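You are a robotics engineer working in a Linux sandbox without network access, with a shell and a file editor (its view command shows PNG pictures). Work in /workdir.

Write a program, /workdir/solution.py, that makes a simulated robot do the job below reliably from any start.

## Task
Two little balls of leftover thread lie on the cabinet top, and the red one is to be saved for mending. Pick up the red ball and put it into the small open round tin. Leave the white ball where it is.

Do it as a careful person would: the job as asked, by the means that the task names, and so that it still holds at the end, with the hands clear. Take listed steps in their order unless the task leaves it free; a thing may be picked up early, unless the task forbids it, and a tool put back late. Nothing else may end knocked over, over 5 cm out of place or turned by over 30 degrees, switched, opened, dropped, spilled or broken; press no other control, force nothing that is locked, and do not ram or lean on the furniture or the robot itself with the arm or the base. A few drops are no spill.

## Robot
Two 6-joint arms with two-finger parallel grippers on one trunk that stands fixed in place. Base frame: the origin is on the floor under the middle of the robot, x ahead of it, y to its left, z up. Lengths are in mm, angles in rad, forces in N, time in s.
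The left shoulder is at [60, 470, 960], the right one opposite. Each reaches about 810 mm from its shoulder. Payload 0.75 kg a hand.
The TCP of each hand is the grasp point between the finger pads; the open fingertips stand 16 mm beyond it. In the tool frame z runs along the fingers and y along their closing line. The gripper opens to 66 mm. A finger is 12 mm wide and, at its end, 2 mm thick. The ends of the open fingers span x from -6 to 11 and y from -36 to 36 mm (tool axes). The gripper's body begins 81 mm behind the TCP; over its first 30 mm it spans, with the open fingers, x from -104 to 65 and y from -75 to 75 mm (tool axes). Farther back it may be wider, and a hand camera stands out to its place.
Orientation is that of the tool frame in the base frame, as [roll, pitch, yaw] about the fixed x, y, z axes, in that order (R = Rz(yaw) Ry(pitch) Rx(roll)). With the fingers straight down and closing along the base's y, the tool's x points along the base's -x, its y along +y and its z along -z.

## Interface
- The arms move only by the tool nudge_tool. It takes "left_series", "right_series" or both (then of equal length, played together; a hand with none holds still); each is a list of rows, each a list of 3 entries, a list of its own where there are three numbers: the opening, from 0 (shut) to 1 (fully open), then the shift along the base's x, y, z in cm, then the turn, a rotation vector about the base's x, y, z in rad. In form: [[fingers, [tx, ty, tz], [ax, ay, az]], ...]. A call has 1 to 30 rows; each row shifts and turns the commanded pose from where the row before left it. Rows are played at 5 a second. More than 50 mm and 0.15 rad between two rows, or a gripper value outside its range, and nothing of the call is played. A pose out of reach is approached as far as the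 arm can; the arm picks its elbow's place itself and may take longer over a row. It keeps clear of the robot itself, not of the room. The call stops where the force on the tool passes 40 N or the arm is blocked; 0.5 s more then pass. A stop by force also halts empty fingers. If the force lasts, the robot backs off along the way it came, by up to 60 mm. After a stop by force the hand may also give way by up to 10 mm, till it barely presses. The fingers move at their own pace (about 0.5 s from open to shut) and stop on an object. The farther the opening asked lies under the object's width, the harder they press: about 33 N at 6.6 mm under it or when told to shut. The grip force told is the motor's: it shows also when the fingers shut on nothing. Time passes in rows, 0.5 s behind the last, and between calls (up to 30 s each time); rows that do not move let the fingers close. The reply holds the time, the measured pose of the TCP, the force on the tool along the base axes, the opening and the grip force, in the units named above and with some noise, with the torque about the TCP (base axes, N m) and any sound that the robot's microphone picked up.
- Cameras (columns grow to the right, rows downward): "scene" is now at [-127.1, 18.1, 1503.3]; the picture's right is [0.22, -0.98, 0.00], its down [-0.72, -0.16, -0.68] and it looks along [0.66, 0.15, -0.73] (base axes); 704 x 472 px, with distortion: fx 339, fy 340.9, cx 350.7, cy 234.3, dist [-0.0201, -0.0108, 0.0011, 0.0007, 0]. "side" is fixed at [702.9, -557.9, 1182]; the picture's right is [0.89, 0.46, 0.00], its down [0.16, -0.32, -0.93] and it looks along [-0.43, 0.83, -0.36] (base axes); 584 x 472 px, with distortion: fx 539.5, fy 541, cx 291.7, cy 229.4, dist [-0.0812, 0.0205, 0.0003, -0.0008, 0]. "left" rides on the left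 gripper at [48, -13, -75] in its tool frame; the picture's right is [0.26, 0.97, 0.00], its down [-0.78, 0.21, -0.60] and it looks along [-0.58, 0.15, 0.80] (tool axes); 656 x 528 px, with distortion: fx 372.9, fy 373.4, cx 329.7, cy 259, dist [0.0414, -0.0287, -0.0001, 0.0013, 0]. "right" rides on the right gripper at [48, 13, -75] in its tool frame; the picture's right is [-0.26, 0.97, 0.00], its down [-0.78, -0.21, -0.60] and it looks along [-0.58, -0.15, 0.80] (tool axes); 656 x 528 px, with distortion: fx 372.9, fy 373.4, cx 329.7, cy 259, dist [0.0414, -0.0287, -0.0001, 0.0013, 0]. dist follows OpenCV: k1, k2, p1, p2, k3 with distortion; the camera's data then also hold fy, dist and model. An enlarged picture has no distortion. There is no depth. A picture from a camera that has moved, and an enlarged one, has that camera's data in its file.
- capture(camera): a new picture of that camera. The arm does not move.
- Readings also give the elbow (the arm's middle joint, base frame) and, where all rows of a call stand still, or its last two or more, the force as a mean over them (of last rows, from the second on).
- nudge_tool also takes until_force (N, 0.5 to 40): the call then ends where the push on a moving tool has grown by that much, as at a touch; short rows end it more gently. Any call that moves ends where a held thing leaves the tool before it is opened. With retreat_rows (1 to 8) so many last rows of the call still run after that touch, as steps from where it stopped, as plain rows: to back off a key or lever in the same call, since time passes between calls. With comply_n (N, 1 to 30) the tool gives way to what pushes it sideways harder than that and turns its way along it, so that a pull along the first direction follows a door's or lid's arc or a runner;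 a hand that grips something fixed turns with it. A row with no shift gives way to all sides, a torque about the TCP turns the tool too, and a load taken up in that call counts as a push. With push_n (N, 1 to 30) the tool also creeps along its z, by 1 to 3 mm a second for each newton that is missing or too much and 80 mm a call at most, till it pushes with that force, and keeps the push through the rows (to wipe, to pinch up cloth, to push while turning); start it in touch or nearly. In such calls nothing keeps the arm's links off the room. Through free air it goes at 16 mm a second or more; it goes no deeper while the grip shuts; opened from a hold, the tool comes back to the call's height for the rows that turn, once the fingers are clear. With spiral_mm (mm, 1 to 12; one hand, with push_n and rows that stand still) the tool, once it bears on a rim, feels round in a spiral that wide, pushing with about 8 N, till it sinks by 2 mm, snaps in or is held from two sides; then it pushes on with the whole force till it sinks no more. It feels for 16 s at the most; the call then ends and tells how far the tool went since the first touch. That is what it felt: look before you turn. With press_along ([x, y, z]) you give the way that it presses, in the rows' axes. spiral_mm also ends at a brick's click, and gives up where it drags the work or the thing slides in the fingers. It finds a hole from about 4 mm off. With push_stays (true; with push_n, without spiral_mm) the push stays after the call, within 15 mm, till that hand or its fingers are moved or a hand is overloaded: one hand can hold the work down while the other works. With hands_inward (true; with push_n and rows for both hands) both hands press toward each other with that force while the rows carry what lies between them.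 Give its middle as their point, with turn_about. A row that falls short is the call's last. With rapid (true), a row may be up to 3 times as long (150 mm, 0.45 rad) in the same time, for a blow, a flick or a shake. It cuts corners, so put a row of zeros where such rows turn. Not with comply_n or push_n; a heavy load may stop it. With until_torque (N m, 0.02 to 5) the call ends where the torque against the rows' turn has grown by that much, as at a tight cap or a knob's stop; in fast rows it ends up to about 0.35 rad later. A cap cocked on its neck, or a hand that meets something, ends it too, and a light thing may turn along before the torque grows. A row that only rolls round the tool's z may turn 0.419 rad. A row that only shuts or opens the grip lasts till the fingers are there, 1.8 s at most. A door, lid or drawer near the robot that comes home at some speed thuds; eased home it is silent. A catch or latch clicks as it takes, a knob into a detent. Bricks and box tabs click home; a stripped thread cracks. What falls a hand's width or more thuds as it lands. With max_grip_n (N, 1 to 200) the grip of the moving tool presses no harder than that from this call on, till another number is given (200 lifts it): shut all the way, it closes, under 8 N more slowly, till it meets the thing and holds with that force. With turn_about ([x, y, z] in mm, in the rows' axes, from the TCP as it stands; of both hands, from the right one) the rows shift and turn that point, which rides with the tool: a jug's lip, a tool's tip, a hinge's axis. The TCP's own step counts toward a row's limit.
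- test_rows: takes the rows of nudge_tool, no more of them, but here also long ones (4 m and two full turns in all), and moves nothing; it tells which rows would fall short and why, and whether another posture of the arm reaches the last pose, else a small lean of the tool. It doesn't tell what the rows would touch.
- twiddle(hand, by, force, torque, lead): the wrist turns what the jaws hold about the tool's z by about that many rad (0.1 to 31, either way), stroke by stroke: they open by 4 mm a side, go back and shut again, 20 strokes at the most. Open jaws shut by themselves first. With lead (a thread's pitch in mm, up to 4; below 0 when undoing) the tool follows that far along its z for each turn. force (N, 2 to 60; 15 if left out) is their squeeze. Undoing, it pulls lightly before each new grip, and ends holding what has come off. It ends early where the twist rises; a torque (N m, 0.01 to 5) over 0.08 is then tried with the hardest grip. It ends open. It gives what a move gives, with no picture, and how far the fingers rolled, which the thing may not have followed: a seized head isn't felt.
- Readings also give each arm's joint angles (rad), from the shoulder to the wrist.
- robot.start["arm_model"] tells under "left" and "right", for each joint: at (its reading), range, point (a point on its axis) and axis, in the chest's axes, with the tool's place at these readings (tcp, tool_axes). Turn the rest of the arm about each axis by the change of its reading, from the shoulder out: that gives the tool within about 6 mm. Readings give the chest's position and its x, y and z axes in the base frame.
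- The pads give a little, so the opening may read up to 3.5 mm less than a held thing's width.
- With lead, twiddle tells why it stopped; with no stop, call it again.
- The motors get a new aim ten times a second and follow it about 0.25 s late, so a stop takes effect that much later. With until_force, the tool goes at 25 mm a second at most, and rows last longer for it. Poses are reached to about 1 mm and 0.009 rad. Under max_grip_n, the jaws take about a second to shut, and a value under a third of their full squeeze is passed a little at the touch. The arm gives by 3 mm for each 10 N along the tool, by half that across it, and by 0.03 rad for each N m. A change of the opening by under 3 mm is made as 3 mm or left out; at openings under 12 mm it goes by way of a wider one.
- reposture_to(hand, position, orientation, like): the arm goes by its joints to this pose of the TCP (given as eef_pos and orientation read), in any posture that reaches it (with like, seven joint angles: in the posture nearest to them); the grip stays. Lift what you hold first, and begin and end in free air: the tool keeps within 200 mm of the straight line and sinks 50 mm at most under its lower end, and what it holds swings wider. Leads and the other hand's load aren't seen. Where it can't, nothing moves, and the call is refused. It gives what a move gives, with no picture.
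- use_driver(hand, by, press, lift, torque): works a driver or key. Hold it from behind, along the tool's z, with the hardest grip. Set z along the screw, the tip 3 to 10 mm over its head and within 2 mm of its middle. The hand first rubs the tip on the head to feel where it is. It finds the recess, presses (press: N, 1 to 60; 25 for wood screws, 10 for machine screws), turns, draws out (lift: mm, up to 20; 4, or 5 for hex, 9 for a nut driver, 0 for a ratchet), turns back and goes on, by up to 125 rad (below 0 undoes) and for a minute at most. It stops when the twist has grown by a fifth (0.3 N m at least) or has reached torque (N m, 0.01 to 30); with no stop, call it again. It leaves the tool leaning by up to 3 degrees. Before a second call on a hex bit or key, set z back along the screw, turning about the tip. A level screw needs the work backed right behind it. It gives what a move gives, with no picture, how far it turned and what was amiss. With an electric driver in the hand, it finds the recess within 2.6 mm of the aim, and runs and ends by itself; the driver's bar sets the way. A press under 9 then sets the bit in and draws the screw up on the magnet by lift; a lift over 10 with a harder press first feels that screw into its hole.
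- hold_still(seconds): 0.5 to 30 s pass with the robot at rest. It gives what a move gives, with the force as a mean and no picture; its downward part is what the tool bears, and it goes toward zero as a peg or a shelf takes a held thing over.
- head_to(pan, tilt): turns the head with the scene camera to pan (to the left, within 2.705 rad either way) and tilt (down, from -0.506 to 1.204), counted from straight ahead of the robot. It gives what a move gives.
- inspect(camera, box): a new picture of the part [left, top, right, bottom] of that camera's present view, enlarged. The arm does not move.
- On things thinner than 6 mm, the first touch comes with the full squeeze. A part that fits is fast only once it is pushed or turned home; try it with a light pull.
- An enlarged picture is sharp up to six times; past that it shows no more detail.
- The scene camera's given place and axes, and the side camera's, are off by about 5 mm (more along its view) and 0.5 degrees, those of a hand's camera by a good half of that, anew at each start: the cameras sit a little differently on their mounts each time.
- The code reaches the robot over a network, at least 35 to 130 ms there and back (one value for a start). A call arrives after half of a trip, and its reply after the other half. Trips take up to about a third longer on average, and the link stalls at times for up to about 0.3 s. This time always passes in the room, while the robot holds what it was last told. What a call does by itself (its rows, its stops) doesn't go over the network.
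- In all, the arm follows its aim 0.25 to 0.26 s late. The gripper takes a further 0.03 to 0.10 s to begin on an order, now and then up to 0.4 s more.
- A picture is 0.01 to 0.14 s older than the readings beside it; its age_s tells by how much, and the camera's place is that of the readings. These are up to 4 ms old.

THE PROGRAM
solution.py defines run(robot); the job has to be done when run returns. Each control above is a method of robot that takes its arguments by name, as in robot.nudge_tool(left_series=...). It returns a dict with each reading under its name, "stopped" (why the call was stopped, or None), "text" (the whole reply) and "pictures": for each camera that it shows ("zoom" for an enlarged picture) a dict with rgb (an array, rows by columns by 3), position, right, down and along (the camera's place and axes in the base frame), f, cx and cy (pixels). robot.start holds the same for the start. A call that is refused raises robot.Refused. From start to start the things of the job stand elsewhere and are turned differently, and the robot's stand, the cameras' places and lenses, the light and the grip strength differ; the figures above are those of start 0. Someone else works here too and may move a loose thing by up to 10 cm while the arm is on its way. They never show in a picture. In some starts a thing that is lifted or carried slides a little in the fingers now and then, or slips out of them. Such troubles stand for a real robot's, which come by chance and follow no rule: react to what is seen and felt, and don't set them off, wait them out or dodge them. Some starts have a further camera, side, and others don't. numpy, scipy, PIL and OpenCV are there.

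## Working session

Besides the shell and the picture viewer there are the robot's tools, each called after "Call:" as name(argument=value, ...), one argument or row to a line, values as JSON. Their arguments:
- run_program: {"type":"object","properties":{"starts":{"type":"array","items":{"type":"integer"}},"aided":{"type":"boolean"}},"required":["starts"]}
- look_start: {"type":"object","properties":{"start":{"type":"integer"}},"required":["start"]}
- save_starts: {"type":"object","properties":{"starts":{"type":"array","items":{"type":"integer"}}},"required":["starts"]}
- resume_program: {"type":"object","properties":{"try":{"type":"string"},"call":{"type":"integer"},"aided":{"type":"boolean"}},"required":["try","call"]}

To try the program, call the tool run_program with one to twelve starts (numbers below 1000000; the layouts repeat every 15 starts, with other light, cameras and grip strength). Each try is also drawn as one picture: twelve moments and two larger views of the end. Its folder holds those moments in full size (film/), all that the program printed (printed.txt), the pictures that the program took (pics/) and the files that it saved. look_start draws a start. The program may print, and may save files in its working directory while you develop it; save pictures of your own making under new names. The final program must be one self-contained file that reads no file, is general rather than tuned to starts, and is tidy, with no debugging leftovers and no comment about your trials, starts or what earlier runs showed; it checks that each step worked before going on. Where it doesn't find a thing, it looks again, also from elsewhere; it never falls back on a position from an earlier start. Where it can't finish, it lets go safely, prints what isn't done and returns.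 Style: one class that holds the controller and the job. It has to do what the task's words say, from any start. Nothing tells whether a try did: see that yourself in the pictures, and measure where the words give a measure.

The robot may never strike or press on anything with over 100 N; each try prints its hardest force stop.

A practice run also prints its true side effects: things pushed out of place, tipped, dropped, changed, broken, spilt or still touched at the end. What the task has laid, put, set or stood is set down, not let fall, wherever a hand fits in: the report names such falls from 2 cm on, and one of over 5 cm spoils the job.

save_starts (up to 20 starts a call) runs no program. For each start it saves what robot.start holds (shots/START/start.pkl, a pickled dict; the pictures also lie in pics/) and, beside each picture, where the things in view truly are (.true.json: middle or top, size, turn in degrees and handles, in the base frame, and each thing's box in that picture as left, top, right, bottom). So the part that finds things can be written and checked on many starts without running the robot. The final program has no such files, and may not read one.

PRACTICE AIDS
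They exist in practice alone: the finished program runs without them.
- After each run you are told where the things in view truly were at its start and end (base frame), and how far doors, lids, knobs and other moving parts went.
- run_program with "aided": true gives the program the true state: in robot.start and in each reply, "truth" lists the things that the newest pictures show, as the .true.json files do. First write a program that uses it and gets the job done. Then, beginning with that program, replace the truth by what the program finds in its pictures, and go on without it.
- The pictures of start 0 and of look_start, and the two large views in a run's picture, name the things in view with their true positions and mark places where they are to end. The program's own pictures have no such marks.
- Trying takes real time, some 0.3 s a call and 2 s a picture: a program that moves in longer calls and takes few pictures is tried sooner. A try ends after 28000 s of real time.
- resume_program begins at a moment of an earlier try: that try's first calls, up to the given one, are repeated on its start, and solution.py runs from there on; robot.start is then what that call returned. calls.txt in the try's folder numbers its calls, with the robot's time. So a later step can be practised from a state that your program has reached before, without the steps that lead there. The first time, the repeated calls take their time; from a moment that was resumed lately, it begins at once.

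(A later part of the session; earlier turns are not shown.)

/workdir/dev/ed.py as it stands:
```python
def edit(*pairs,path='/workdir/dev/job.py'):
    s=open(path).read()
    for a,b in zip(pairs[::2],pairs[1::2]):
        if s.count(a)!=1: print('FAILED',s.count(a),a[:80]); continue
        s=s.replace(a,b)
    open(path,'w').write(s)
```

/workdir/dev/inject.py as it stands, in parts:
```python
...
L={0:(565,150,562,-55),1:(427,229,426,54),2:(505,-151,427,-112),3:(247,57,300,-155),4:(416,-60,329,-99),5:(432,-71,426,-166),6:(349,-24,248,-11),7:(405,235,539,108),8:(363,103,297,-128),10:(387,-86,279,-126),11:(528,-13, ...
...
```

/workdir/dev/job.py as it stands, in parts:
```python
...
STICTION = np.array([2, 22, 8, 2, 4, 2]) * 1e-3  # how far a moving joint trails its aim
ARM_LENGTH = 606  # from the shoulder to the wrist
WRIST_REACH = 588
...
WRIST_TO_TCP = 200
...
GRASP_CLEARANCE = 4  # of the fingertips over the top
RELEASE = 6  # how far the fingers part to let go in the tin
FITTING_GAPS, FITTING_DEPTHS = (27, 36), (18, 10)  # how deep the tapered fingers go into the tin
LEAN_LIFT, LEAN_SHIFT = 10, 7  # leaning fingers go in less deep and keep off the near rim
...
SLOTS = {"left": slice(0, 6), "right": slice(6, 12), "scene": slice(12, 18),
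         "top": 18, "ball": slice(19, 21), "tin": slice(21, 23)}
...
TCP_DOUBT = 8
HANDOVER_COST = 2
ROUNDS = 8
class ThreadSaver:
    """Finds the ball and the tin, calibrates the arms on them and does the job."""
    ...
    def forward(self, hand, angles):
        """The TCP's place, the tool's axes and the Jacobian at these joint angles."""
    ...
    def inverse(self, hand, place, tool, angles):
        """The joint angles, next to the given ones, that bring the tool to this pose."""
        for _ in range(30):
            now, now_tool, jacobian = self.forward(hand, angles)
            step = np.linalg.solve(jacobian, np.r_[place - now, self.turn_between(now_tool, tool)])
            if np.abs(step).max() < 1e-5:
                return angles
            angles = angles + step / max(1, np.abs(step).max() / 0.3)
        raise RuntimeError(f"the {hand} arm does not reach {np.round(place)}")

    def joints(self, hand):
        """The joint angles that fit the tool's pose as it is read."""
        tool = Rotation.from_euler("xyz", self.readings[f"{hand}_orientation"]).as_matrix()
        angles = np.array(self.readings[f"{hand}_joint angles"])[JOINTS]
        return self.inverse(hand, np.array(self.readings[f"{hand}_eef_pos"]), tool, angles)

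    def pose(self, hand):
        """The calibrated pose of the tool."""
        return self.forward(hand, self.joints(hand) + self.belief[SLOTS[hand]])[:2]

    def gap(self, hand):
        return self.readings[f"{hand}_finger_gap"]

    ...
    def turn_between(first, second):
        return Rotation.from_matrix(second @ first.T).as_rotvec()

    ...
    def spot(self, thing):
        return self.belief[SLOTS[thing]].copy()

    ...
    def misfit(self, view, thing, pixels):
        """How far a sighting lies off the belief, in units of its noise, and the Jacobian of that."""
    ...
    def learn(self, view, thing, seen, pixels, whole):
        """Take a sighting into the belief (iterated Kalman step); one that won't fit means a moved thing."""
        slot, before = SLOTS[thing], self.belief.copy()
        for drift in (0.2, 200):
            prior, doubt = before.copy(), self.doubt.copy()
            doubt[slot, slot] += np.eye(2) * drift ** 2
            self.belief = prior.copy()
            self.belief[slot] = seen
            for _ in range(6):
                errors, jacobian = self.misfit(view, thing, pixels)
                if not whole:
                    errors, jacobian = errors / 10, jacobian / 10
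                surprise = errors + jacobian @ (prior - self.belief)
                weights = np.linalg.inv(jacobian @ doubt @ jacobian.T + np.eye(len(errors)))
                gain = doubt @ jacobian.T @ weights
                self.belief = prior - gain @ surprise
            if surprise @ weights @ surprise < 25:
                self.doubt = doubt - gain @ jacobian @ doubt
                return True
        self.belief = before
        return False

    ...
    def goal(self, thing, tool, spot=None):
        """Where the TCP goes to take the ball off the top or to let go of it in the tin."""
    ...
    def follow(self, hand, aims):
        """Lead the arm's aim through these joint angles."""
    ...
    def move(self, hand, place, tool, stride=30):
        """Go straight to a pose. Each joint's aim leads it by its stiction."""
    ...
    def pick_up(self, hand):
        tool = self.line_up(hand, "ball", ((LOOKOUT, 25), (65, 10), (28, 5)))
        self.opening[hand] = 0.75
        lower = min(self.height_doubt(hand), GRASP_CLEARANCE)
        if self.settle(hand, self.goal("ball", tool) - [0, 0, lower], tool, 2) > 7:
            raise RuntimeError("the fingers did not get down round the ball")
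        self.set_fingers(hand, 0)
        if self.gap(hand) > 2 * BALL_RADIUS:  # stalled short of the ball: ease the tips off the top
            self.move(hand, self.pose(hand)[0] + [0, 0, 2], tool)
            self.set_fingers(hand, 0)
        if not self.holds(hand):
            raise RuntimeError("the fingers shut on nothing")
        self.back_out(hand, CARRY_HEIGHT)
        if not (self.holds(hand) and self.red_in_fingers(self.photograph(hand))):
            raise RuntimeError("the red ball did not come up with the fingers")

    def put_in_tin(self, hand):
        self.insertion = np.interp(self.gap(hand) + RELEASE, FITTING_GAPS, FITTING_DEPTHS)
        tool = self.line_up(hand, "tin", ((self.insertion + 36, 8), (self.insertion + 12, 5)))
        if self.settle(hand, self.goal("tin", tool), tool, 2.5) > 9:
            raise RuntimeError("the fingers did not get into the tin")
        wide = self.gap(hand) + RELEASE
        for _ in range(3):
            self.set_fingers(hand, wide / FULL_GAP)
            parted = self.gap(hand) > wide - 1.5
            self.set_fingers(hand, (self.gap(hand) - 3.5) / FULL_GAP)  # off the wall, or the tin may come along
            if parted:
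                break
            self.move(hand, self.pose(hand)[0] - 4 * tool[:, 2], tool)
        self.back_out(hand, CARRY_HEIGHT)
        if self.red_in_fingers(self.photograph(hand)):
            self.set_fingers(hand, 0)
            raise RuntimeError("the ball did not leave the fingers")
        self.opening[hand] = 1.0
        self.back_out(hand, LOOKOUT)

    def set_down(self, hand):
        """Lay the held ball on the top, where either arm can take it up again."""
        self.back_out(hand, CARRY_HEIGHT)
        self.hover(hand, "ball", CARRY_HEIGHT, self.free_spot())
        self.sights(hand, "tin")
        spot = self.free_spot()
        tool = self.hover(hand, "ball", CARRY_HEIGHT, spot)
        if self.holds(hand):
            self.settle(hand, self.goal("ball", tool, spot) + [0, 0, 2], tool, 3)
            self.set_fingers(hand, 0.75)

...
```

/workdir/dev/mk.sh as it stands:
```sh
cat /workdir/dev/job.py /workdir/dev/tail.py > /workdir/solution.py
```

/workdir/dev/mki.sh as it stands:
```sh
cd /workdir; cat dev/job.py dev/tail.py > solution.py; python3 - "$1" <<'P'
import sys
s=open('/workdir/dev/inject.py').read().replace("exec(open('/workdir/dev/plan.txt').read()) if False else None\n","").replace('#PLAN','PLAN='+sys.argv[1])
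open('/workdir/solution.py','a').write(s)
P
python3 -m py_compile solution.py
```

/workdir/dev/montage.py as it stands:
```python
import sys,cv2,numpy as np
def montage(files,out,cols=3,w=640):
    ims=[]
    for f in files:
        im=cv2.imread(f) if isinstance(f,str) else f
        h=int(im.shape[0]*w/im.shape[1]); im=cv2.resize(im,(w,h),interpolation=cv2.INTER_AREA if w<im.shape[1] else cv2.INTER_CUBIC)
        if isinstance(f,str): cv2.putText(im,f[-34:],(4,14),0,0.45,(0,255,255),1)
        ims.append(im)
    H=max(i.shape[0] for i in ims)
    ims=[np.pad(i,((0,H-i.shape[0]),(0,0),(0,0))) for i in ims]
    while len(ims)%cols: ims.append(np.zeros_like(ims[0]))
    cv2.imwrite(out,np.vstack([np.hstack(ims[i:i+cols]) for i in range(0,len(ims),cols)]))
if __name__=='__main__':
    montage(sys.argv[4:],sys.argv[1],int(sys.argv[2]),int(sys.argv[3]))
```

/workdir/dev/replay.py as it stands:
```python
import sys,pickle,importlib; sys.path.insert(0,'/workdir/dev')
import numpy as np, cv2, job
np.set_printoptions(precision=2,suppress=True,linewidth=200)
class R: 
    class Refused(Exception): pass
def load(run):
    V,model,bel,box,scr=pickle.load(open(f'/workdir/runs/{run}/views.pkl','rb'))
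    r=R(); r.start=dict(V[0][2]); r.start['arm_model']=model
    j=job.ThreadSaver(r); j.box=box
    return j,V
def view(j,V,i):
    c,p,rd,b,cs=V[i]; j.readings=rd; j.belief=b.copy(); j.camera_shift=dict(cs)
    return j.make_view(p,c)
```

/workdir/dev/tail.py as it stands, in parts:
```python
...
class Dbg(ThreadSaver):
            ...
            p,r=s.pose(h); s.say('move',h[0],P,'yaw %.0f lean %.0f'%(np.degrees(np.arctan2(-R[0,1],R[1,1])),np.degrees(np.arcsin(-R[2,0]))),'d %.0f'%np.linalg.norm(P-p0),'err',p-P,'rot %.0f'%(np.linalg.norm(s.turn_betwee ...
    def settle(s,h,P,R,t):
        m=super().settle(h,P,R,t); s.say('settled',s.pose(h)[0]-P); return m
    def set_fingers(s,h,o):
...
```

```bash
cd /workdir/dev && python3 - <<'P'
import pickle,glob,numpy as np
for f in ['/workdir/shots/301/start.pkl']+sorted(glob.glob('/workdir/shots/*/start.pkl'),key=lambda s:int(s.split('/')[-2]))[:15]:
    st=pickle.load(open(f,'rb'))
    print(f.split('/')[-2],*[ (st[h+'_eef_pos'],st[h+'_joint angles']) for h in ('left','right')])
st=pickle.load(open('/workdir/shots/301/start.pkl','rb')); print(st['arm_model']['right'])
P
cat /workdir/runs/013_start301/printed.txt
```

```text
301 ([329.5, 258.4, 1079.2], [0.667, -0.045, 0.0, 1.56, 0.0, 1.641, 0.663]) ([353.9, 1.1, 999.1], [1.012, 0.932, 0.0, 0.271, 0.0, 1.944, 1.011])
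0 ([401.5, 218.3, 997.5], [0.635, 0.241, 0.0, 1.463, 0.002, 1.45, 0.634]) ([271.6, -104.5, 1059.4], [1.047, 0.225, 0.0, 1.278, -0.002, 1.649, 1.045])
1 ([304.0, 288.3, 1108.4], [0.641, -0.164, 0.0, 1.593, 0.0, 1.724, 0.639]) ([354.0, -7.1, 995.9], [1.005, 0.831, 0.0, 0.478, 0.0, 1.847, 1.004])
2 ([350.1, 53.8, 996.7], [0.963, 0.564, 0.0, 0.96, -0.002, 1.634, 0.962]) ([377.9, -319.7, 1074.5], [0.442, -0.017, 0.0, 1.545, 0.002, 1.627, 0.442])
3 ([339.7, 100.7, 1027.6], [0.922, 0.379, 0.0, 1.157, 0.0, 1.621, 0.922]) ([306.7, -178.1, 1111.2], [0.869, 0.105, 0.0, 1.269, 0.0, 1.782, 0.867])
4 ([348.4, 63.2, 995.8], [0.953, 0.527, 0.0, 1.025, 0.002, 1.609, 0.953]) ([362.0, -209.3, 998.4], [0.712, 0.155, 0.0, 1.578, -0.002, 1.419, 0.71])
5 ([289.6, 19.2, 1069.2], [1.1, 0.648, 0.0, 0.564, 0.0, 1.948, 1.098]) ([351.0, -228.0, 1083.7], [0.695, 0.077, 0.0, 1.396, 0.0, 1.679, 0.693])
6 ([267.7, 113.3, 1073.6], [1.044, 0.195, 0.0, 1.272, 0.0, 1.684, 1.042]) ([306.9, -177.7, 1111.4], [0.871, 0.105, 0.0, 1.267, -0.002, 1.78, 0.869])
7 ([410.8, 397.2, 1028.7], [0.204, 0.009, 0.0, 1.665, -0.002, 1.482, 0.202]) ([352.1, -35.0, 996.3], [0.979, 0.649, 0.0, 0.812, 0.0, 1.695, 0.977])
8 ([341.6, 94.3, 1028.0], [0.929, 0.403, 0.0, 1.119, 0.0, 1.634, 0.925]) ([361.9, -210.5, 1031.5], [0.71, 0.141, 0.0, 1.489, 0.002, 1.524, 0.709])
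9 ([290.7, 1.1, 1043.3], [1.114, 0.714, 0.0, 0.536, 0.0, 1.909, 1.114]) ([364.4, -342.5, 1046.9], [0.398, -0.089, 0.0, 1.717, -0.002, 1.524, 0.396])
10 ([349.8, 54.3, 996.5], [0.963, 0.562, 0.0, 0.962, -0.002, 1.635, 0.96]) ([324.0, -263.9, 1099.0], [0.661, -0.068, 0.0, 1.52, 0.002, 1.7, 0.661])
11 ([341.1, 95.7, 1034.9], [0.927, 0.4, 0.0, 1.1, 0.0, 1.656, 0.925]) ([348.5, -231.5, 1032.2], [0.691, 0.061, 0.0, 1.59, 0.0, 1.503, 0.689])
12 ([364.1, 206.8, 1038.2], [0.714, 0.154, 0.0, 1.449, 0.0, 1.552, 0.712]) ([351.6, -39.9, 996.7], [0.976, 0.625, 0.0, 0.852, 0.0, 1.681, 0.974])
13 ([267.9, 112.8, 1079.9], [1.044, 0.199, 0.0, 1.246, 0.0, 1.707, 1.042]) ([331.7, -123.2, 1040.2], [0.906, 0.293, 0.0, 1.244, 0.002, 1.618, 0.904])
14 ([353.9, 3.1, 995.0], [1.009, 0.871, 0.0, 0.405, 0.002, 1.883, 1.007]) ([409.1, -353.5, 1072.9], [0.323, 0.037, 0.0, 1.484, -0.002, 1.632, 0.319])
{'at': [1.01299, 0.93218, 0.0, 0.27122, 0.00052, 1.94447, 1.01089], 'range': [[-3.05433, 3.05433], [-1.81514, 1.22173], [0.0, 0.0], [0.03491, 3.10669], [-3.05433, 3.05433], [-1.8326, 2.19911], [-3.05433, 3.05433]], 'point': [[60.0, -470.0, -48.1], [60.0, -470.0, 0.0], [60.0, -470.0, 0.0], [206.3, -235.5, 131.0], [305.1, -77.2, 202.9], [354.5, 2.0, 238.8], [354.1, 1.5, 134.0]], 'axis': [[0.0, 0.0, 1.0], [-0.8484, 0.5294, 0.0], [0.0, 0.0, 0.0], [-0.8484, 0.5294, 0.0], [0.4941, 0.7918, 0.3592], [-0.8485, 0.5292, 0.0004], [-0.0037, -0.0051, -1.0]], 'slides': [False, False, False, False, False, False, False], 'tcp': [353.9, 1.0, 39.0], 'tool_axes': [[-1.0, -0.0013, 0.0029], [-0.0013, 1.0, -0.0051], [-0.0029, -0.0051, -1.0]]}
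SETBACK 4.0 the right arm does not reach [ 353.    1. 1007.]
SETBACK 4.0 the right arm does not reach [ 353.    1. 1007.]
SETBACK 4.0 the right arm does not reach [ 353.    1. 1007.]
SETBACK 4.0 the right arm does not reach [ 353.    1. 1007.]
SETBACK 4.0 the right arm does not reach [ 353.    1. 1007.]
SETBACK 4.0 the right arm does not reach [ 353.    1. 1007.]
SETBACK 4.0 the right arm does not reach [ 353.    1. 1007.]
SETBACK 4.0 the right arm does not reach [ 353.    1. 1007.]
SETBACK 4.0 the right arm does not reach [ 353.    1. 1007.]
Not done: the red ball is not in the tin.
```

```bash
cd /workdir/dev && grep -n "def settle" -A14 job_v010.py; python3 - <<'P'
import glob,re,numpy as np
np.set_printoptions(precision=1,suppress=True,linewidth=200)
def vec(s): return np.array(s.replace('[','').replace(']','').split(),float)
for pre in ('009','010','011','012','013'):
    first=[];rel=[];fin=[];n=[];pre8=[]
    for d in glob.glob(f'/workdir/runs/{pre}_*'):
        try: L=open(d+'/log.txt').read().split('\n')
        except: continue
        for i,l in enumerate(L):
            if ' settled ' in l:
                s=vec(l.split('settled')[1]); k=i-1; errs=[]; tgt=None
                while ' move ' in L[k]:
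                    t=re.search(r'move . (\[.*?\])',L[k]).group(1); e=vec(re.search(r'err (\[.*?\])',L[k]).group(1))
                    if tgt is None: tgt=t
                    if t!=tgt: pre8.append(e[2]); break
                    errs.insert(0,e); k-=1
                first.append(np.linalg.norm(errs[0])); rel.append(np.linalg.norm(s-errs[-1])); fin.append(np.linalg.norm(s)); n.append(len(errs))
                if len(errs)>1 or rel[-1]>2.5: print(d[-10:],*errs,'->',s)
    if first: print(pre,len(first),'first',np.percentile(first,[50,90,100]),'relax',np.percentile(rel,[50,90,100]),'final',np.percentile(fin,[50,90,100]),'pre8 z',np.percentile(pre8,[0,50,90,100]))
P
```

```text
537:    def settle(self, hand, place, tool, tolerance):
538-        """Come slowly along the fingers to a pose and rest there. Returns the distance that is left."""
539-        self.move(hand, place - 8 * tool[:, 2], tool, stride=8)
540-        for _ in range(3):
541-            self.move(hand, place, tool, stride=4)
542-            if np.linalg.norm(self.pose(hand)[0] - place) < tolerance:
543-                break
544-        angles = self.joints(hand) + self.belief[SLOTS[hand]]
545-        trail, self.trail[hand] = self.trail[hand], np.zeros(6)
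546-        self.follow(hand, [angles + trail, angles])
547-        return np.linalg.norm(self.pose(hand)[0] - place)
548-
549-    def set_fingers(self, hand, opening):
550-        self.opening[hand] = float(min(opening, 1))
551-        self.play(hand, [[self.opening[hand], [0, 0, 0], [0, 0, 0]]] * 4, max_grip_n=GRIP_FORCE)
09_start13 [ 0.  -1.8  4. ] [-0.9 -0.7 -1. ] -> [-0.6 -0.9  1.1]
009_start9 [-1.8 -1.7 -1. ] [1.1 1.7 0.3] [-2.4 -0.2 -0.8] -> [-2.4 -0.3 -0.8]
009_start8 [ 0.3 -0.8 -0.7] -> [0.5 0.7 1.8]
09_start15 [-0.7  0.3 -0.9] -> [-0.6 -1.4  1.7]
09_start11 [-0.7 -0.8 -0.5] -> [ 0.2 -0.1  4.7]
09_start12 [-0.1  0.5  2.1] [ 1.1 -0.9  0.1] -> [ 1.4 -1.5  1.9]
009 20 first [1.2 2.2 4.4] relax [1.1 2.9 5.3] final [1.6 2.6 4.7] pre8 z [-2.2 -0.2  1.2  1.6]
0_start109 [ 0.5 -1.5 -3.1] [-0.9  1.2 -0.2] -> [-1.7  1.   0.7]
0_start102 [-1.9  2.6 -0.1] [ 0.8 -2.6 -0.2] [ 0.1 -1.  -0.1] -> [-0.1 -0.7 -0.1]
0_start105 [ 0.7 -0.9  0.3] -> [ 1.9 -1.9  4.7]
0_start105 [ 2.6 -0.2 -0.7] [-0.7 -0.2 -1.7] -> [-1.5  0.2 -3.1]
0_start111 [-0.4 -1.1  0.8] -> [1.  0.2 2.5]
0_start106 [ 0.7 -1.8  3.1] [-0.5  0.4 -0.2] -> [-0.5  0.5 -0.1]
0_start101 [-0.4 -0.3  0.2] -> [1.4 0.1 2.4]
0_start101 [-0.3  1.  -0.3] -> [0.2 2.1 2.3]
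010 24 first [1.3 3.1 3.7] relax [1.  2.8 4.7] final [1.5 3.1 5.4] pre8 z [-2.   0.1  1.2  7.1]
tart999983 [-0.4  2.7  0.1] [-0.9 -0.4 -3.2] [1.9 2.2 5.7] -> [1.1 0.7 0.4]
start31415 [-2.3 -0.6 -1. ] [ 1.   0.3 -0.7] -> [ 1.   0.4 -0.7]
start12345 [ 1.  -3.   4.5] [-0.6  0.3 -1.6] -> [-0.7  0.5 -1.5]
start99991 [-0.9  0.7  1.7] [ 0.5 -0.5  0.7] -> [ 0.5 -0.5  0.7]
start27182 [1.8 0.7 2.1] [ 0.3 -1.2 -1.5] -> [-0.3 -1.4 -0.1]
_start4711 [ 1.  -2.8  1.3] [-0.7 -0.7  1.2] -> [-1.1 -0.5  0.7]
tart700003 [ 0.5 -0.5 -0.2] -> [ 1.  -1.4  3.5]
011 26 first [1.8 2.8 5.5] relax [0.7 1.6 5.6] final [1.4 2.7 3.9] pre8 z [-2.4 -0.2  1.2  2.9]
2_start214 [-0.1 -0.9 -0.3] -> [1.  0.5 2. ]
2_start216 [0.6 2.6 8.1] [1.7 4.  6.8] [2.  3.8 6.7] -> [2.  3.8 7. ]
2_start216 [-1.2 -1.6 -1.5] [-0.7  0.1  0.7] -> [-0.1  2.1  0.2]
2_start221 [1.4 1.2 1.3] [-0.2 -0.1 -0.6] -> [-1.9 -1.5 -0.8]
2_start221 [-1.8 -2.  -0.4] -> [ 0.3 -0.6  0.6]
2_start221 [ 2.5 -2.1  1. ] [-1.6  0.9 -2. ] [-2.1  1.4 -2. ] -> [-1.2  0.2 -3.2]
2_start215 [-0.2 -0.5 -0.7] -> [0.9 0.6 1.5]
2_start218 [-2.2  0.3  0.4] [ 0.5  1.4 -0.2] -> [ 0.5  1.4 -0.2]
2_start222 [ 1.1 -1.4  1. ] [ 0.6 -1.5  0.9] -> [ 0.4 -1.2  0.7]
2_start224 [2.6 1.8 0.8] [0.1 1.  0.8] -> [-0.8  0.7  0.1]
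012 31 first [1.3 2.7 8.5] relax [0.5 2.3 2.9] final [1.6 2.5 8.2] pre8 z [-2.3  0.1  1.   2. ]
3_start311 [-1.3 -1.4  1.2] [1.4 0.4 0.1] -> [2.2 0.7 0.6]
3_start311 [-0.3  0.4  0.1] -> [1.1 1.4 4.3]
3_start307 [-1.5  2.1 -0.1] [ 1.9 -1.4  0.8] [-1.2 -1.7 -0.6] -> [-1.2 -1.7 -0.9]
3_start307 [ 2.  -1.6  1.5] [-0.4  0.2  0.7] -> [-0.7  0.9  0.3]
3_start312 [-1.3  1.6 -0.4] [-0.5 -0.1 -0.3] -> [-0.3 -0.3 -0.3]
3_start306 [2.1 1.9 1.8] [-0.2  0.6  0. ] -> [-0.2  0.7 -0.1]
3_start306 [2.5 3.4 4.6] [-1.2 -1.5 -1.3] -> [-1.6 -1.7 -1.5]
3_start313 [-0.3  1.  -0.5] -> [1.2 1.1 3. ]
3_start302 [-2.2 -1.2 -0. ] [2.5 3.7 1.9] [-1.7 -4.  -2.9] -> [-2.3 -4.1 -2. ]
3_start305 [-0.  -0.2 -0.7] -> [1.2 1.4 1.4]
3_start300 [-1.4 -0.5 -0.4] -> [-0.6 -1.9  4.5]
3_start300 [-0.7 -1.8  6. ] [-0.7 -2.9  5.8] [ 1.3  3.  -6. ] -> [ 1.1  3.5 -5.9]
3_start300 [-0.3 -4.2  6.4] [-1.4 -0.1 -2.3] -> [-1.7  2.8 -2.5]
3_start300 [-1.9  2.7 -1.9] [-0.3 -0.8 -0.1] -> [ 0.7 -1.4  1.6]
3_start300 [ 0.9 -1.5  7.3] [ 0.4 -1.5  3.7] [ 0.6 -1.5  2.5] -> [-0.5 -0.3 -1.2]
3_start300 [-1.6  1.6 -2.4] [ 1.5 -0.2  1.5] -> [ 2.2 -1.2  2.3]
013 40 first [1.4 4.1 7.7] relax [1.  3.  5.2] final [1.7 4.2 6.9] pre8 z [-3.4  0.3  2.1  4.6]
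```

```bash
cd /workdir/dev && cat > t10.py <<'P'
from replay import *
import glob,sys
from multiprocessing import Pool
def one(d):
    out=[]
    try: j,V=load(d.split('/')[-1])
    except Exception as e: return out
    L=open(d+'/log.txt').read().split('\n')
    for l in L:
        w=l.split()
        if len(w)>6 and w[1].startswith('see#') and w[5]=='p':
            i=int(w[1][4:]); v=view(j,V,i); th=w[3]
            s=(j.find_tin if th=='tin' else j.find_ball)(v)
            if not s: continue
            e,_=j.misfit(v,th,s[1])
            out.append(f"{d.split('/')[-1]} #{i} {w[2]} {th} n{len(s[1])} {'w' if s[2] else 'p'} off {np.linalg.norm(s[0]-j.spot(th)):.1f} chi {(e@e)/100:.1f}")
    return out
if __name__=='__main__':
    ds=[d for p in sys.argv[1:] for d in sorted(glob.glob(f'/workdir/runs/{p}_*'))]
    with Pool(4) as p: R=sum(p.map(one,ds),[])
    for th in ('tin','ball'):
        r=sorted([x for x in R if f' {th} ' in x],key=lambda x:-float(x.split()[-1])); print(th,len(r)); print('\n'.join(r[:22]))
P
nproc; time python3 t10.py 010 011 012 013
```

```text
2
tin 29
012_start217 #8 left tin n17 p off 99.7 chi 531.1
013_start305 #8 right tin n21 p off 29.8 chi 24.3
011_start700003 #2 left tin n20 p off 28.4 chi 16.5
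013_start312 #8 left tin n20 p off 12.0 chi 15.0
010_start104 #2 right tin n16 p off 4.5 chi 1.7
010_start100 #4 right tin n20 p off 3.5 chi 0.6
013_start312 #4 left tin n21 p off 4.3 chi 0.5
010_start107 #4 right tin n21 p off 2.4 chi 0.3
010_start107 #5 right tin n16 p off 2.5 chi 0.2
012_start221 #9 right tin n16 p off 1.2 chi 0.1
013_start303 #12 left tin n16 p off 1.5 chi 0.1
013_start306 #13 right tin n18 p off 1.1 chi 0.1
011_start27182 #5 right tin n17 p off 0.6 chi 0.0
012_start212 #8 right tin n17 p off 0.5 chi 0.0
012_start212 #16 right tin n17 p off 0.7 chi 0.0
012_start216 #10 right tin n19 p off 0.7 chi 0.0
013_start300 #23 left tin n21 p off 0.5 chi 0.0
013_start300 #24 left tin n21 p off 0.5 chi 0.0
013_start300 #25 left tin n20 p off 0.5 chi 0.0
013_start300 #26 left tin n18 p off 0.4 chi 0.0
013_start302 #5 right tin n18 p off 0.8 chi 0.0
013_start303 #13 left tin n16 p off 0.1 chi 0.0
ball 28
012_start224 #4 right ball n1 p off 93.3 chi 177.3
013_start303 #9 scene ball n1 p off 215.4 chi 109.5
013_start313 #4 left ball n1 p off 69.0 chi 85.3
012_start222 #9 scene ball n1 p off 178.7 chi 59.8
013_start306 #9 scene ball n1 p off 162.7 chi 55.1
013_start304 #9 scene ball n1 p off 156.2 chi 47.1
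011_start12345 #3 left ball n1 p off 42.5 chi 18.9
013_start300 #3 left ball n1 p off 35.9 chi 13.5
012_start215 #2 right ball n1 p off 35.5 chi 9.0
012_start218 #12 left ball n1 p off 29.5 chi 5.9
010_start110 #3 right ball n1 p off 16.1 chi 3.6
012_start212 #3 right ball n1 p off 13.6 chi 2.6
012_start222 #11 left ball n1 p off 12.8 chi 2.4
013_start302 #3 right ball n1 p off 12.6 chi 2.2
010_start101 #3 right ball n1 p off 13.4 chi 2.1
013_start305 #3 right ball n1 p off 11.6 chi 1.9
012_start217 #2 left ball n1 p off 16.0 chi 1.6
012_start212 #14 right ball n1 p off 10.0 chi 1.4
013_start311 #3 right ball n1 p off 10.1 chi 1.2
011_start555551 #3 right ball n1 p off 8.0 chi 0.8
011_start31415 #3 right ball n1 p off 7.0 chi 0.7
013_start300 #21 left ball n1 p off 12.0 chi 0.7
real	0m3.503s
user	0m5.082s
sys	0m1.170s
```

```bash
cd /workdir && cat dev/show.py; grep -h "see#3\|see#2 \|see#4 " runs/011_start12345/log.txt runs/013_start300/log.txt runs/012_start215/log.txt runs/011_start700003/log.txt; grep "see#12\|see#11\|see#13" runs/012_start218/log.txt; python3 dev/show.py f 011_start12345:3,013_start300:3,012_start215:2,011_start700003:2
```

```text
import pickle,sys; sys.path.insert(0,'dev')
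import numpy as np, cv2
from montage import montage
ims=[]
for a in sys.argv[2:]:
    d,ix=a.split(':'); V=pickle.load(open(f'runs/{d}/views.pkl','rb'))[0]
    for i in (range(len(V)) if ix=='' else map(int,ix.split(','))):
        im=V[i][1]['rgb'][...,::-1].copy()
        if V[i][0]!='scene' and sys.argv[1]=='c': im=im[:330,125:535].copy()
        else: im=cv2.resize(im,(656,528))
        cv2.putText(im,f'{d[4:]} #{i%len(V)}',(5,20),0,.6,(0,255,255),1); ims.append(cv2.resize(im,(656,528)))
montage(ims,'dev/m1.png',5,390)
  14.5    see#2 left ball 1 w chi 0.7   [557.6 -58.9] top 788.1 hd 14.2 nw 178
  18.1    see#3 left tin 48 w chi 3.7   [562.4 148.3] top 773.1 hd 1.7 
  18.1    see#3 left ball 1 p chi 0.6   [560.3 -58.1] top 773.9 hd 1.6 nw 178
  26.4    see#4 right tin 41 w chi 6.1   [565.6 148.1] top 775.1 hd 6.9 
  26.4    see#4 right ball 1 w chi 1.1   [562.3 -55.3] top 774.5 hd 6.3 nw 5
  13.4    see#2 left ball 1 w step 3.6   [566.3 -57.6] top 778.8 hd 14.2 nw 176
  16.9    see#3 left tin 48 w step 5.3   [564.4 149.4] top 772.1 hd 1.5 
  16.9    see#3 left ball 1 p step 0.6   [563.8 -54.6] top 772.5 hd 1.4 nw 176
  19.5    see#4 left ball 1 w step 0.5   [564. -55.] top 767.8 hd 1.3 nw 175
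 160.2    see#35 scene tin 46 w step 4.0   [560.6 156.6] top 763.6  
 160.2    see#35 scene ball 1 w step 211.7 MOVED  [394.   17.3] top 763.6  nw 43
 163.3    see#36 left ball 1 w step 2.2   [393.3  15.3] top 763.1 hd 1.4 nw 37
 166.9    see#37 left tin 48 w step 0.0   [560.  156.3] top 762.9 hd 0.5 
 169.9    see#38 left ball 1 p step 0.1   [393.3  15.2] top 762.9 hd 0.6 nw 37
 171.6    see#39 left ball 1 w step 1.6   [392.3  16.4] top 763.0 hd 0.6 nw 31
  13.1    see#2 right tin 46 w chi 2.1   [432.2 -66.6] top 774.2 hd 6.1 
  13.1    see#2 right ball 1 p chi 0.7   [ 425.5 -161.1] top 774.1 hd 6.1 nw 4
  16.1    see#3 right tin 48 w chi 1.6   [430. -72.] top 772.8 hd 1.2 
  19.1    see#4 right tin 42 w chi 0.9   [430.7 -70.8] top 774.3 hd 0.7 
  19.1    see#4 right ball 1 w chi 0.0   [ 424.4 -166.1] top 774.2 hd 0.7 nw 4
  13.8    see#2 left tin 20 p chi 0.5   [611.8 111.7] top 770.7 hd 14.9 
  13.8    see#2 left ball 1 w chi 0.3   [508.9  14.9] top 769.5 hd 13.8 nw 107
  17.7    see#3 left tin 47 w chi 4.2   [624.5 105.9] top 773.3 hd 2.0 
  20.1    see#4 left ball 1 w chi 1.3   [521.3   5.3] top 774.1 hd 1.8 nw 102
  60.8    see#11 scene tin 48 w chi 0.8 MOVED  [369.6 104.6] top 773.1  
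  60.8    see#11 scene ball 1 w chi 0.0   [477.2 102.8] top 772.9  nw 128
  63.9    see#12 left tin 48 w chi 2.2   [368.  105.6] top 773.3 hd 4.3 
  63.9    see#12 left ball 1 p chi 0.0   [475.5 104.2] top 773.3 hd 4.3 nw 128
  66.5    see#13 left tin 48 w chi 1.1   [369.8 104.4] top 772.8 hd 1.3 
  66.5    see#13 left ball 1 w chi 0.1   [477.8 102.2] top 772.5 hd 1.2 nw 133Traceback (most recent call last):
  File "/workdir/dev/show.py", line 6, in <module>
    d,ix=a.split(':'); V=pickle.load(open(f'runs/{d}/views.pkl','rb'))[0]
    ^^^^
ValueError: too many values to unpack (expected 2)
```

View /workdir/dev/m1.png

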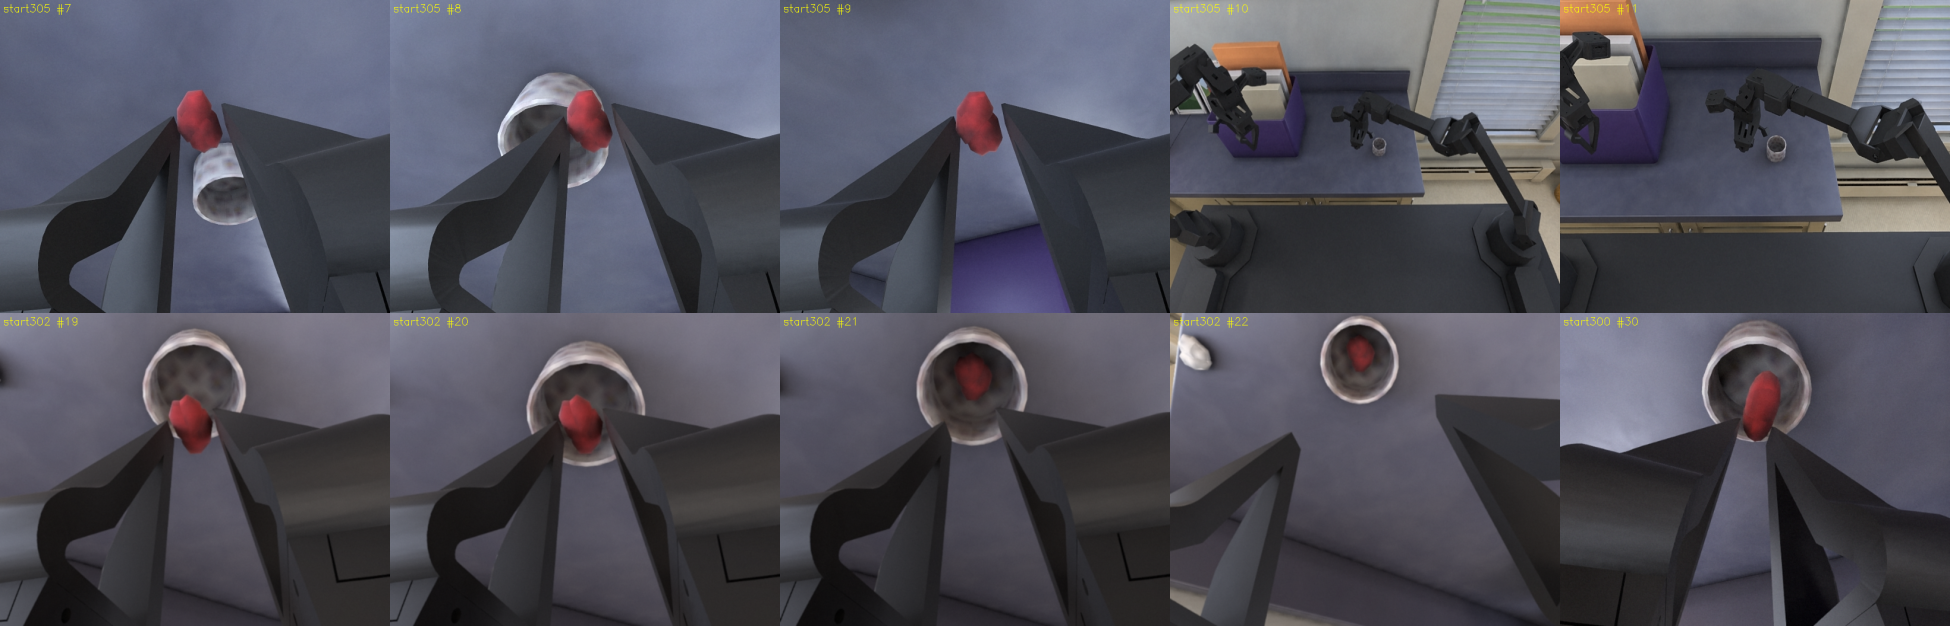

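```bash
cd /workdir/dev && cp job.py job_v013.py && python3 - <<'P'
from ed import edit
edit('''        """The joint angles, next to the given ones, that bring the tool to this pose."""
        for _ in range(30):
            now, now_tool, jacobian = self.forward(hand, angles)
            step = np.linalg.solve(jacobian, np.r_[place - now, self.turn_between(now_tool, tool)])
            if np.abs(step).max() < 1e-5:
                return angles
            angles = angles + step / max(1, np.abs(step).max() / 0.3)
        raise RuntimeError(f"the {hand} arm does not reach {np.round(place)}")
''','''        """The joint angles, next to the given ones, that come closest to a pose (damped least squares)."""
        angles = angles.copy()
        angles[ELBOW] = max(angles[ELBOW], BENT_ELBOW)
        scale = np.repeat([1, WRIST_TO_TCP], 3)
        for _ in range(60):
            now, now_tool, jacobian = self.forward(hand, angles)
            miss = scale * np.r_[place - now, self.turn_between(now_tool, tool)]
            distance, levers = np.linalg.norm(miss), scale * jacobian.T
            if distance < 0.005:
                break
            angles += np.linalg.solve(levers @ levers.T + 150 * distance * np.eye(6), levers @ miss)
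        if distance > 15:
            raise RuntimeError(f"the {hand} arm does not reach {np.round(place)}")
        return angles
''',
'''ARM_LENGTH = 606''','''ELBOW, BENT_ELBOW = 2, 0.4  # from this angle on, it is clear which way the elbow bends
ARM_LENGTH = 606''',
'''            if surprise @ weights @ surprise < 25:''','''            if surprise @ weights @ surprise < (25 if whole else 4):''',
'''    def settle(self, hand, place, tool, tolerance):
        """Come slowly along the fingers to a pose and rest there. Returns the distance that is left."""
        self.move(hand, place - 8 * tool[:, 2], tool, stride=8)
        for _ in range(3):
            self.move(hand, place, tool, stride=4)
            if np.linalg.norm(self.pose(hand)[0] - place) < tolerance:
                break
        angles = self.joints(hand) + self.belief[SLOTS[hand]]
        self.trail[hand] /= 2  # so that no joint is on the point of moving on
        self.follow(hand, [angles + 2 * self.trail[hand], angles + self.trail[hand]])
        return np.linalg.norm(self.pose(hand)[0] - place)
''','''    def relax(self, hand):
        """Take the lead off the aim, so that no joint is on the point of moving on."""
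        angles = self.joints(hand) + self.belief[SLOTS[hand]]
        trail, self.trail[hand] = self.trail[hand], np.zeros(6)
        self.follow(hand, [angles + trail, angles])

    def settle(self, hand, place, tool, tolerance=3.5):
        """Come slowly along the fingers to a pose, unless they are held up. Returns the distance left."""
        self.move(hand, place - 8 * tool[:, 2], tool, stride=8)
        for most_to_go in (16, 7):
            miss = place - self.pose(hand)[0]
            if np.linalg.norm(miss) < tolerance or miss @ tool[:, 2] > most_to_go:
                break
            self.move(hand, place, tool, stride=4)
            self.relax(hand)
        return np.linalg.norm(place - self.pose(hand)[0])
''',
'''self.goal("ball", tool) - [0, 0, lower], tool, 2) > 7''','''self.goal("ball", tool) - [0, 0, lower], tool) > 7''',
'''self.goal("tin", tool), tool, 2.5) > 9''','''self.goal("tin", tool), tool) > 9''',
'''self.goal("ball", tool, spot) + [0, 0, 2], tool, 3)''','''self.goal("ball", tool, spot) + [0, 0, 2], tool, tolerance=6)''',
'''        self.insertion = np.interp(self.gap(hand) + RELEASE, FITTING_GAPS, FITTING_DEPTHS)
''','''        wide = max(self.gap(hand) + RELEASE, LEAST_RELEASE_GAP)
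        self.insertion = np.interp(wide, FITTING_GAPS, FITTING_DEPTHS)
''',
'''        wide = self.gap(hand) + RELEASE
''','',
'''RELEASE = 6  # how far the fingers part to let go in the tin
''','''RELEASE, LEAST_RELEASE_GAP = 6, 24  # how far the fingers part to let go in the tin
''',
'HANDOVER_COST = 2','HANDOVER_COST = 1.2')
edit('''    def settle(s,h,P,R,t):
        m=super().settle(h,P,R,t)''','''    def settle(s,h,P,R,**k):
        m=super().settle(h,P,R,**k)''',path='/workdir/dev/tail.py')
P
cat > t11.py <<'P'
from replay import *
import time
st=pickle.load(open('/workdir/shots/301/start.pkl','rb')); r=R(); r.start=st
j=job.ThreadSaver(r)
p,t=j.pose('right'); q=j.joints('right'); print(q,p)
for dz in (0,4,8,12,20,30):
    try:
        t0=time.process_time(); a=j.inverse('right',p+[0,0,dz],t,q); print(dz,a,j.forward('right',a)[0]-p-[0,0,dz],time.process_time()-t0)
        b=j.inverse('right',p+[-18,-17,dz+7],t,a); print('   in',b,j.forward('right',b)[0]-p-[-18,-17,dz+7])
    except RuntimeError as e: print(e)
# iterations in ordinary use
q=j.joints('left'); p,t=j.pose('left'); f=j.forward; n=[0]
def g(*a): n[0]+=1; return f(*a)
j.forward=g
for d in ([1,0,0],[30,0,0],[0,-30,0],[0,0,-30]):
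    n[0]=0; j.inverse('left',p+d,t,q); print(n)
P
python3 t11.py
```

```text
[1.01 0.94 0.25 0.   1.96 1.01] [353.9   1.1 999.1]
0 [1.01 0.94 0.25 0.   1.95 1.01] [-0. -0. -0.] 0.005073559000000005
   in [1.02 0.69 0.7  0.   1.75 1.02] [0. 0. 0.]
4 [1.01 0.96 0.2  0.   1.99 1.01] [-0.36 -0.58 -0.3 ] 0.014756385000000038
   in [1.02 0.7  0.68 0.   1.77 1.02] [0. 0. 0.]
8 [1.01 0.96 0.2  0.   1.99 1.01] [-0.78 -1.26 -0.66] 0.015119455000000004
   in [1.02 0.7  0.65 0.   1.79 1.02] [0. 0. 0.]
12 [1.01 0.95 0.2  0.   1.99 1.01] [-1.21 -1.94 -1.04] 0.011160095000000037
   in [1.02 0.71 0.63 0.   1.81 1.02] [0. 0. 0.]
20 [1.01 0.94 0.2  0.   2.   1.01] [-2.08 -3.34 -1.84] 0.006813267000000067
   in [1.02 0.73 0.57 0.   1.85 1.02] [0. 0. 0.]
30 [1.01 0.92 0.2  0.   2.   1.01] [-3.19 -5.12 -2.95] 0.006738047000000025
   in [1.02 0.76 0.48 0.   1.91 1.02] [0. 0. 0.]
[3]
[4]
[4]
[4]
```

```bash
cd /workdir && sh dev/mki.sh "{1:('none',),0:('slip',70,0.5),2:('tin',30,1),3:('tin',15,1),4:('tin',30,2),5:('tin',30,1),6:('ball',25,3),7:('ball',20,2),8:('tin',90,1),10:('ball',90,1),11:('ball',40,1),14:('tin',20,1)}" && tail -3 solution.py
```

```text
PLAN={1:('none',),0:('slip',70,0.5),2:('tin',30,1),3:('tin',15,1),4:('tin',30,2),5:('tin',30,1),6:('ball',25,3),7:('ball',20,2),8:('tin',90,1),10:('ball',90,1),11:('ball',40,1),14:('tin',20,1)}
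Inj.PLAN={L[k]:v for k,v in PLAN.items()}
Dbg=Inj
```

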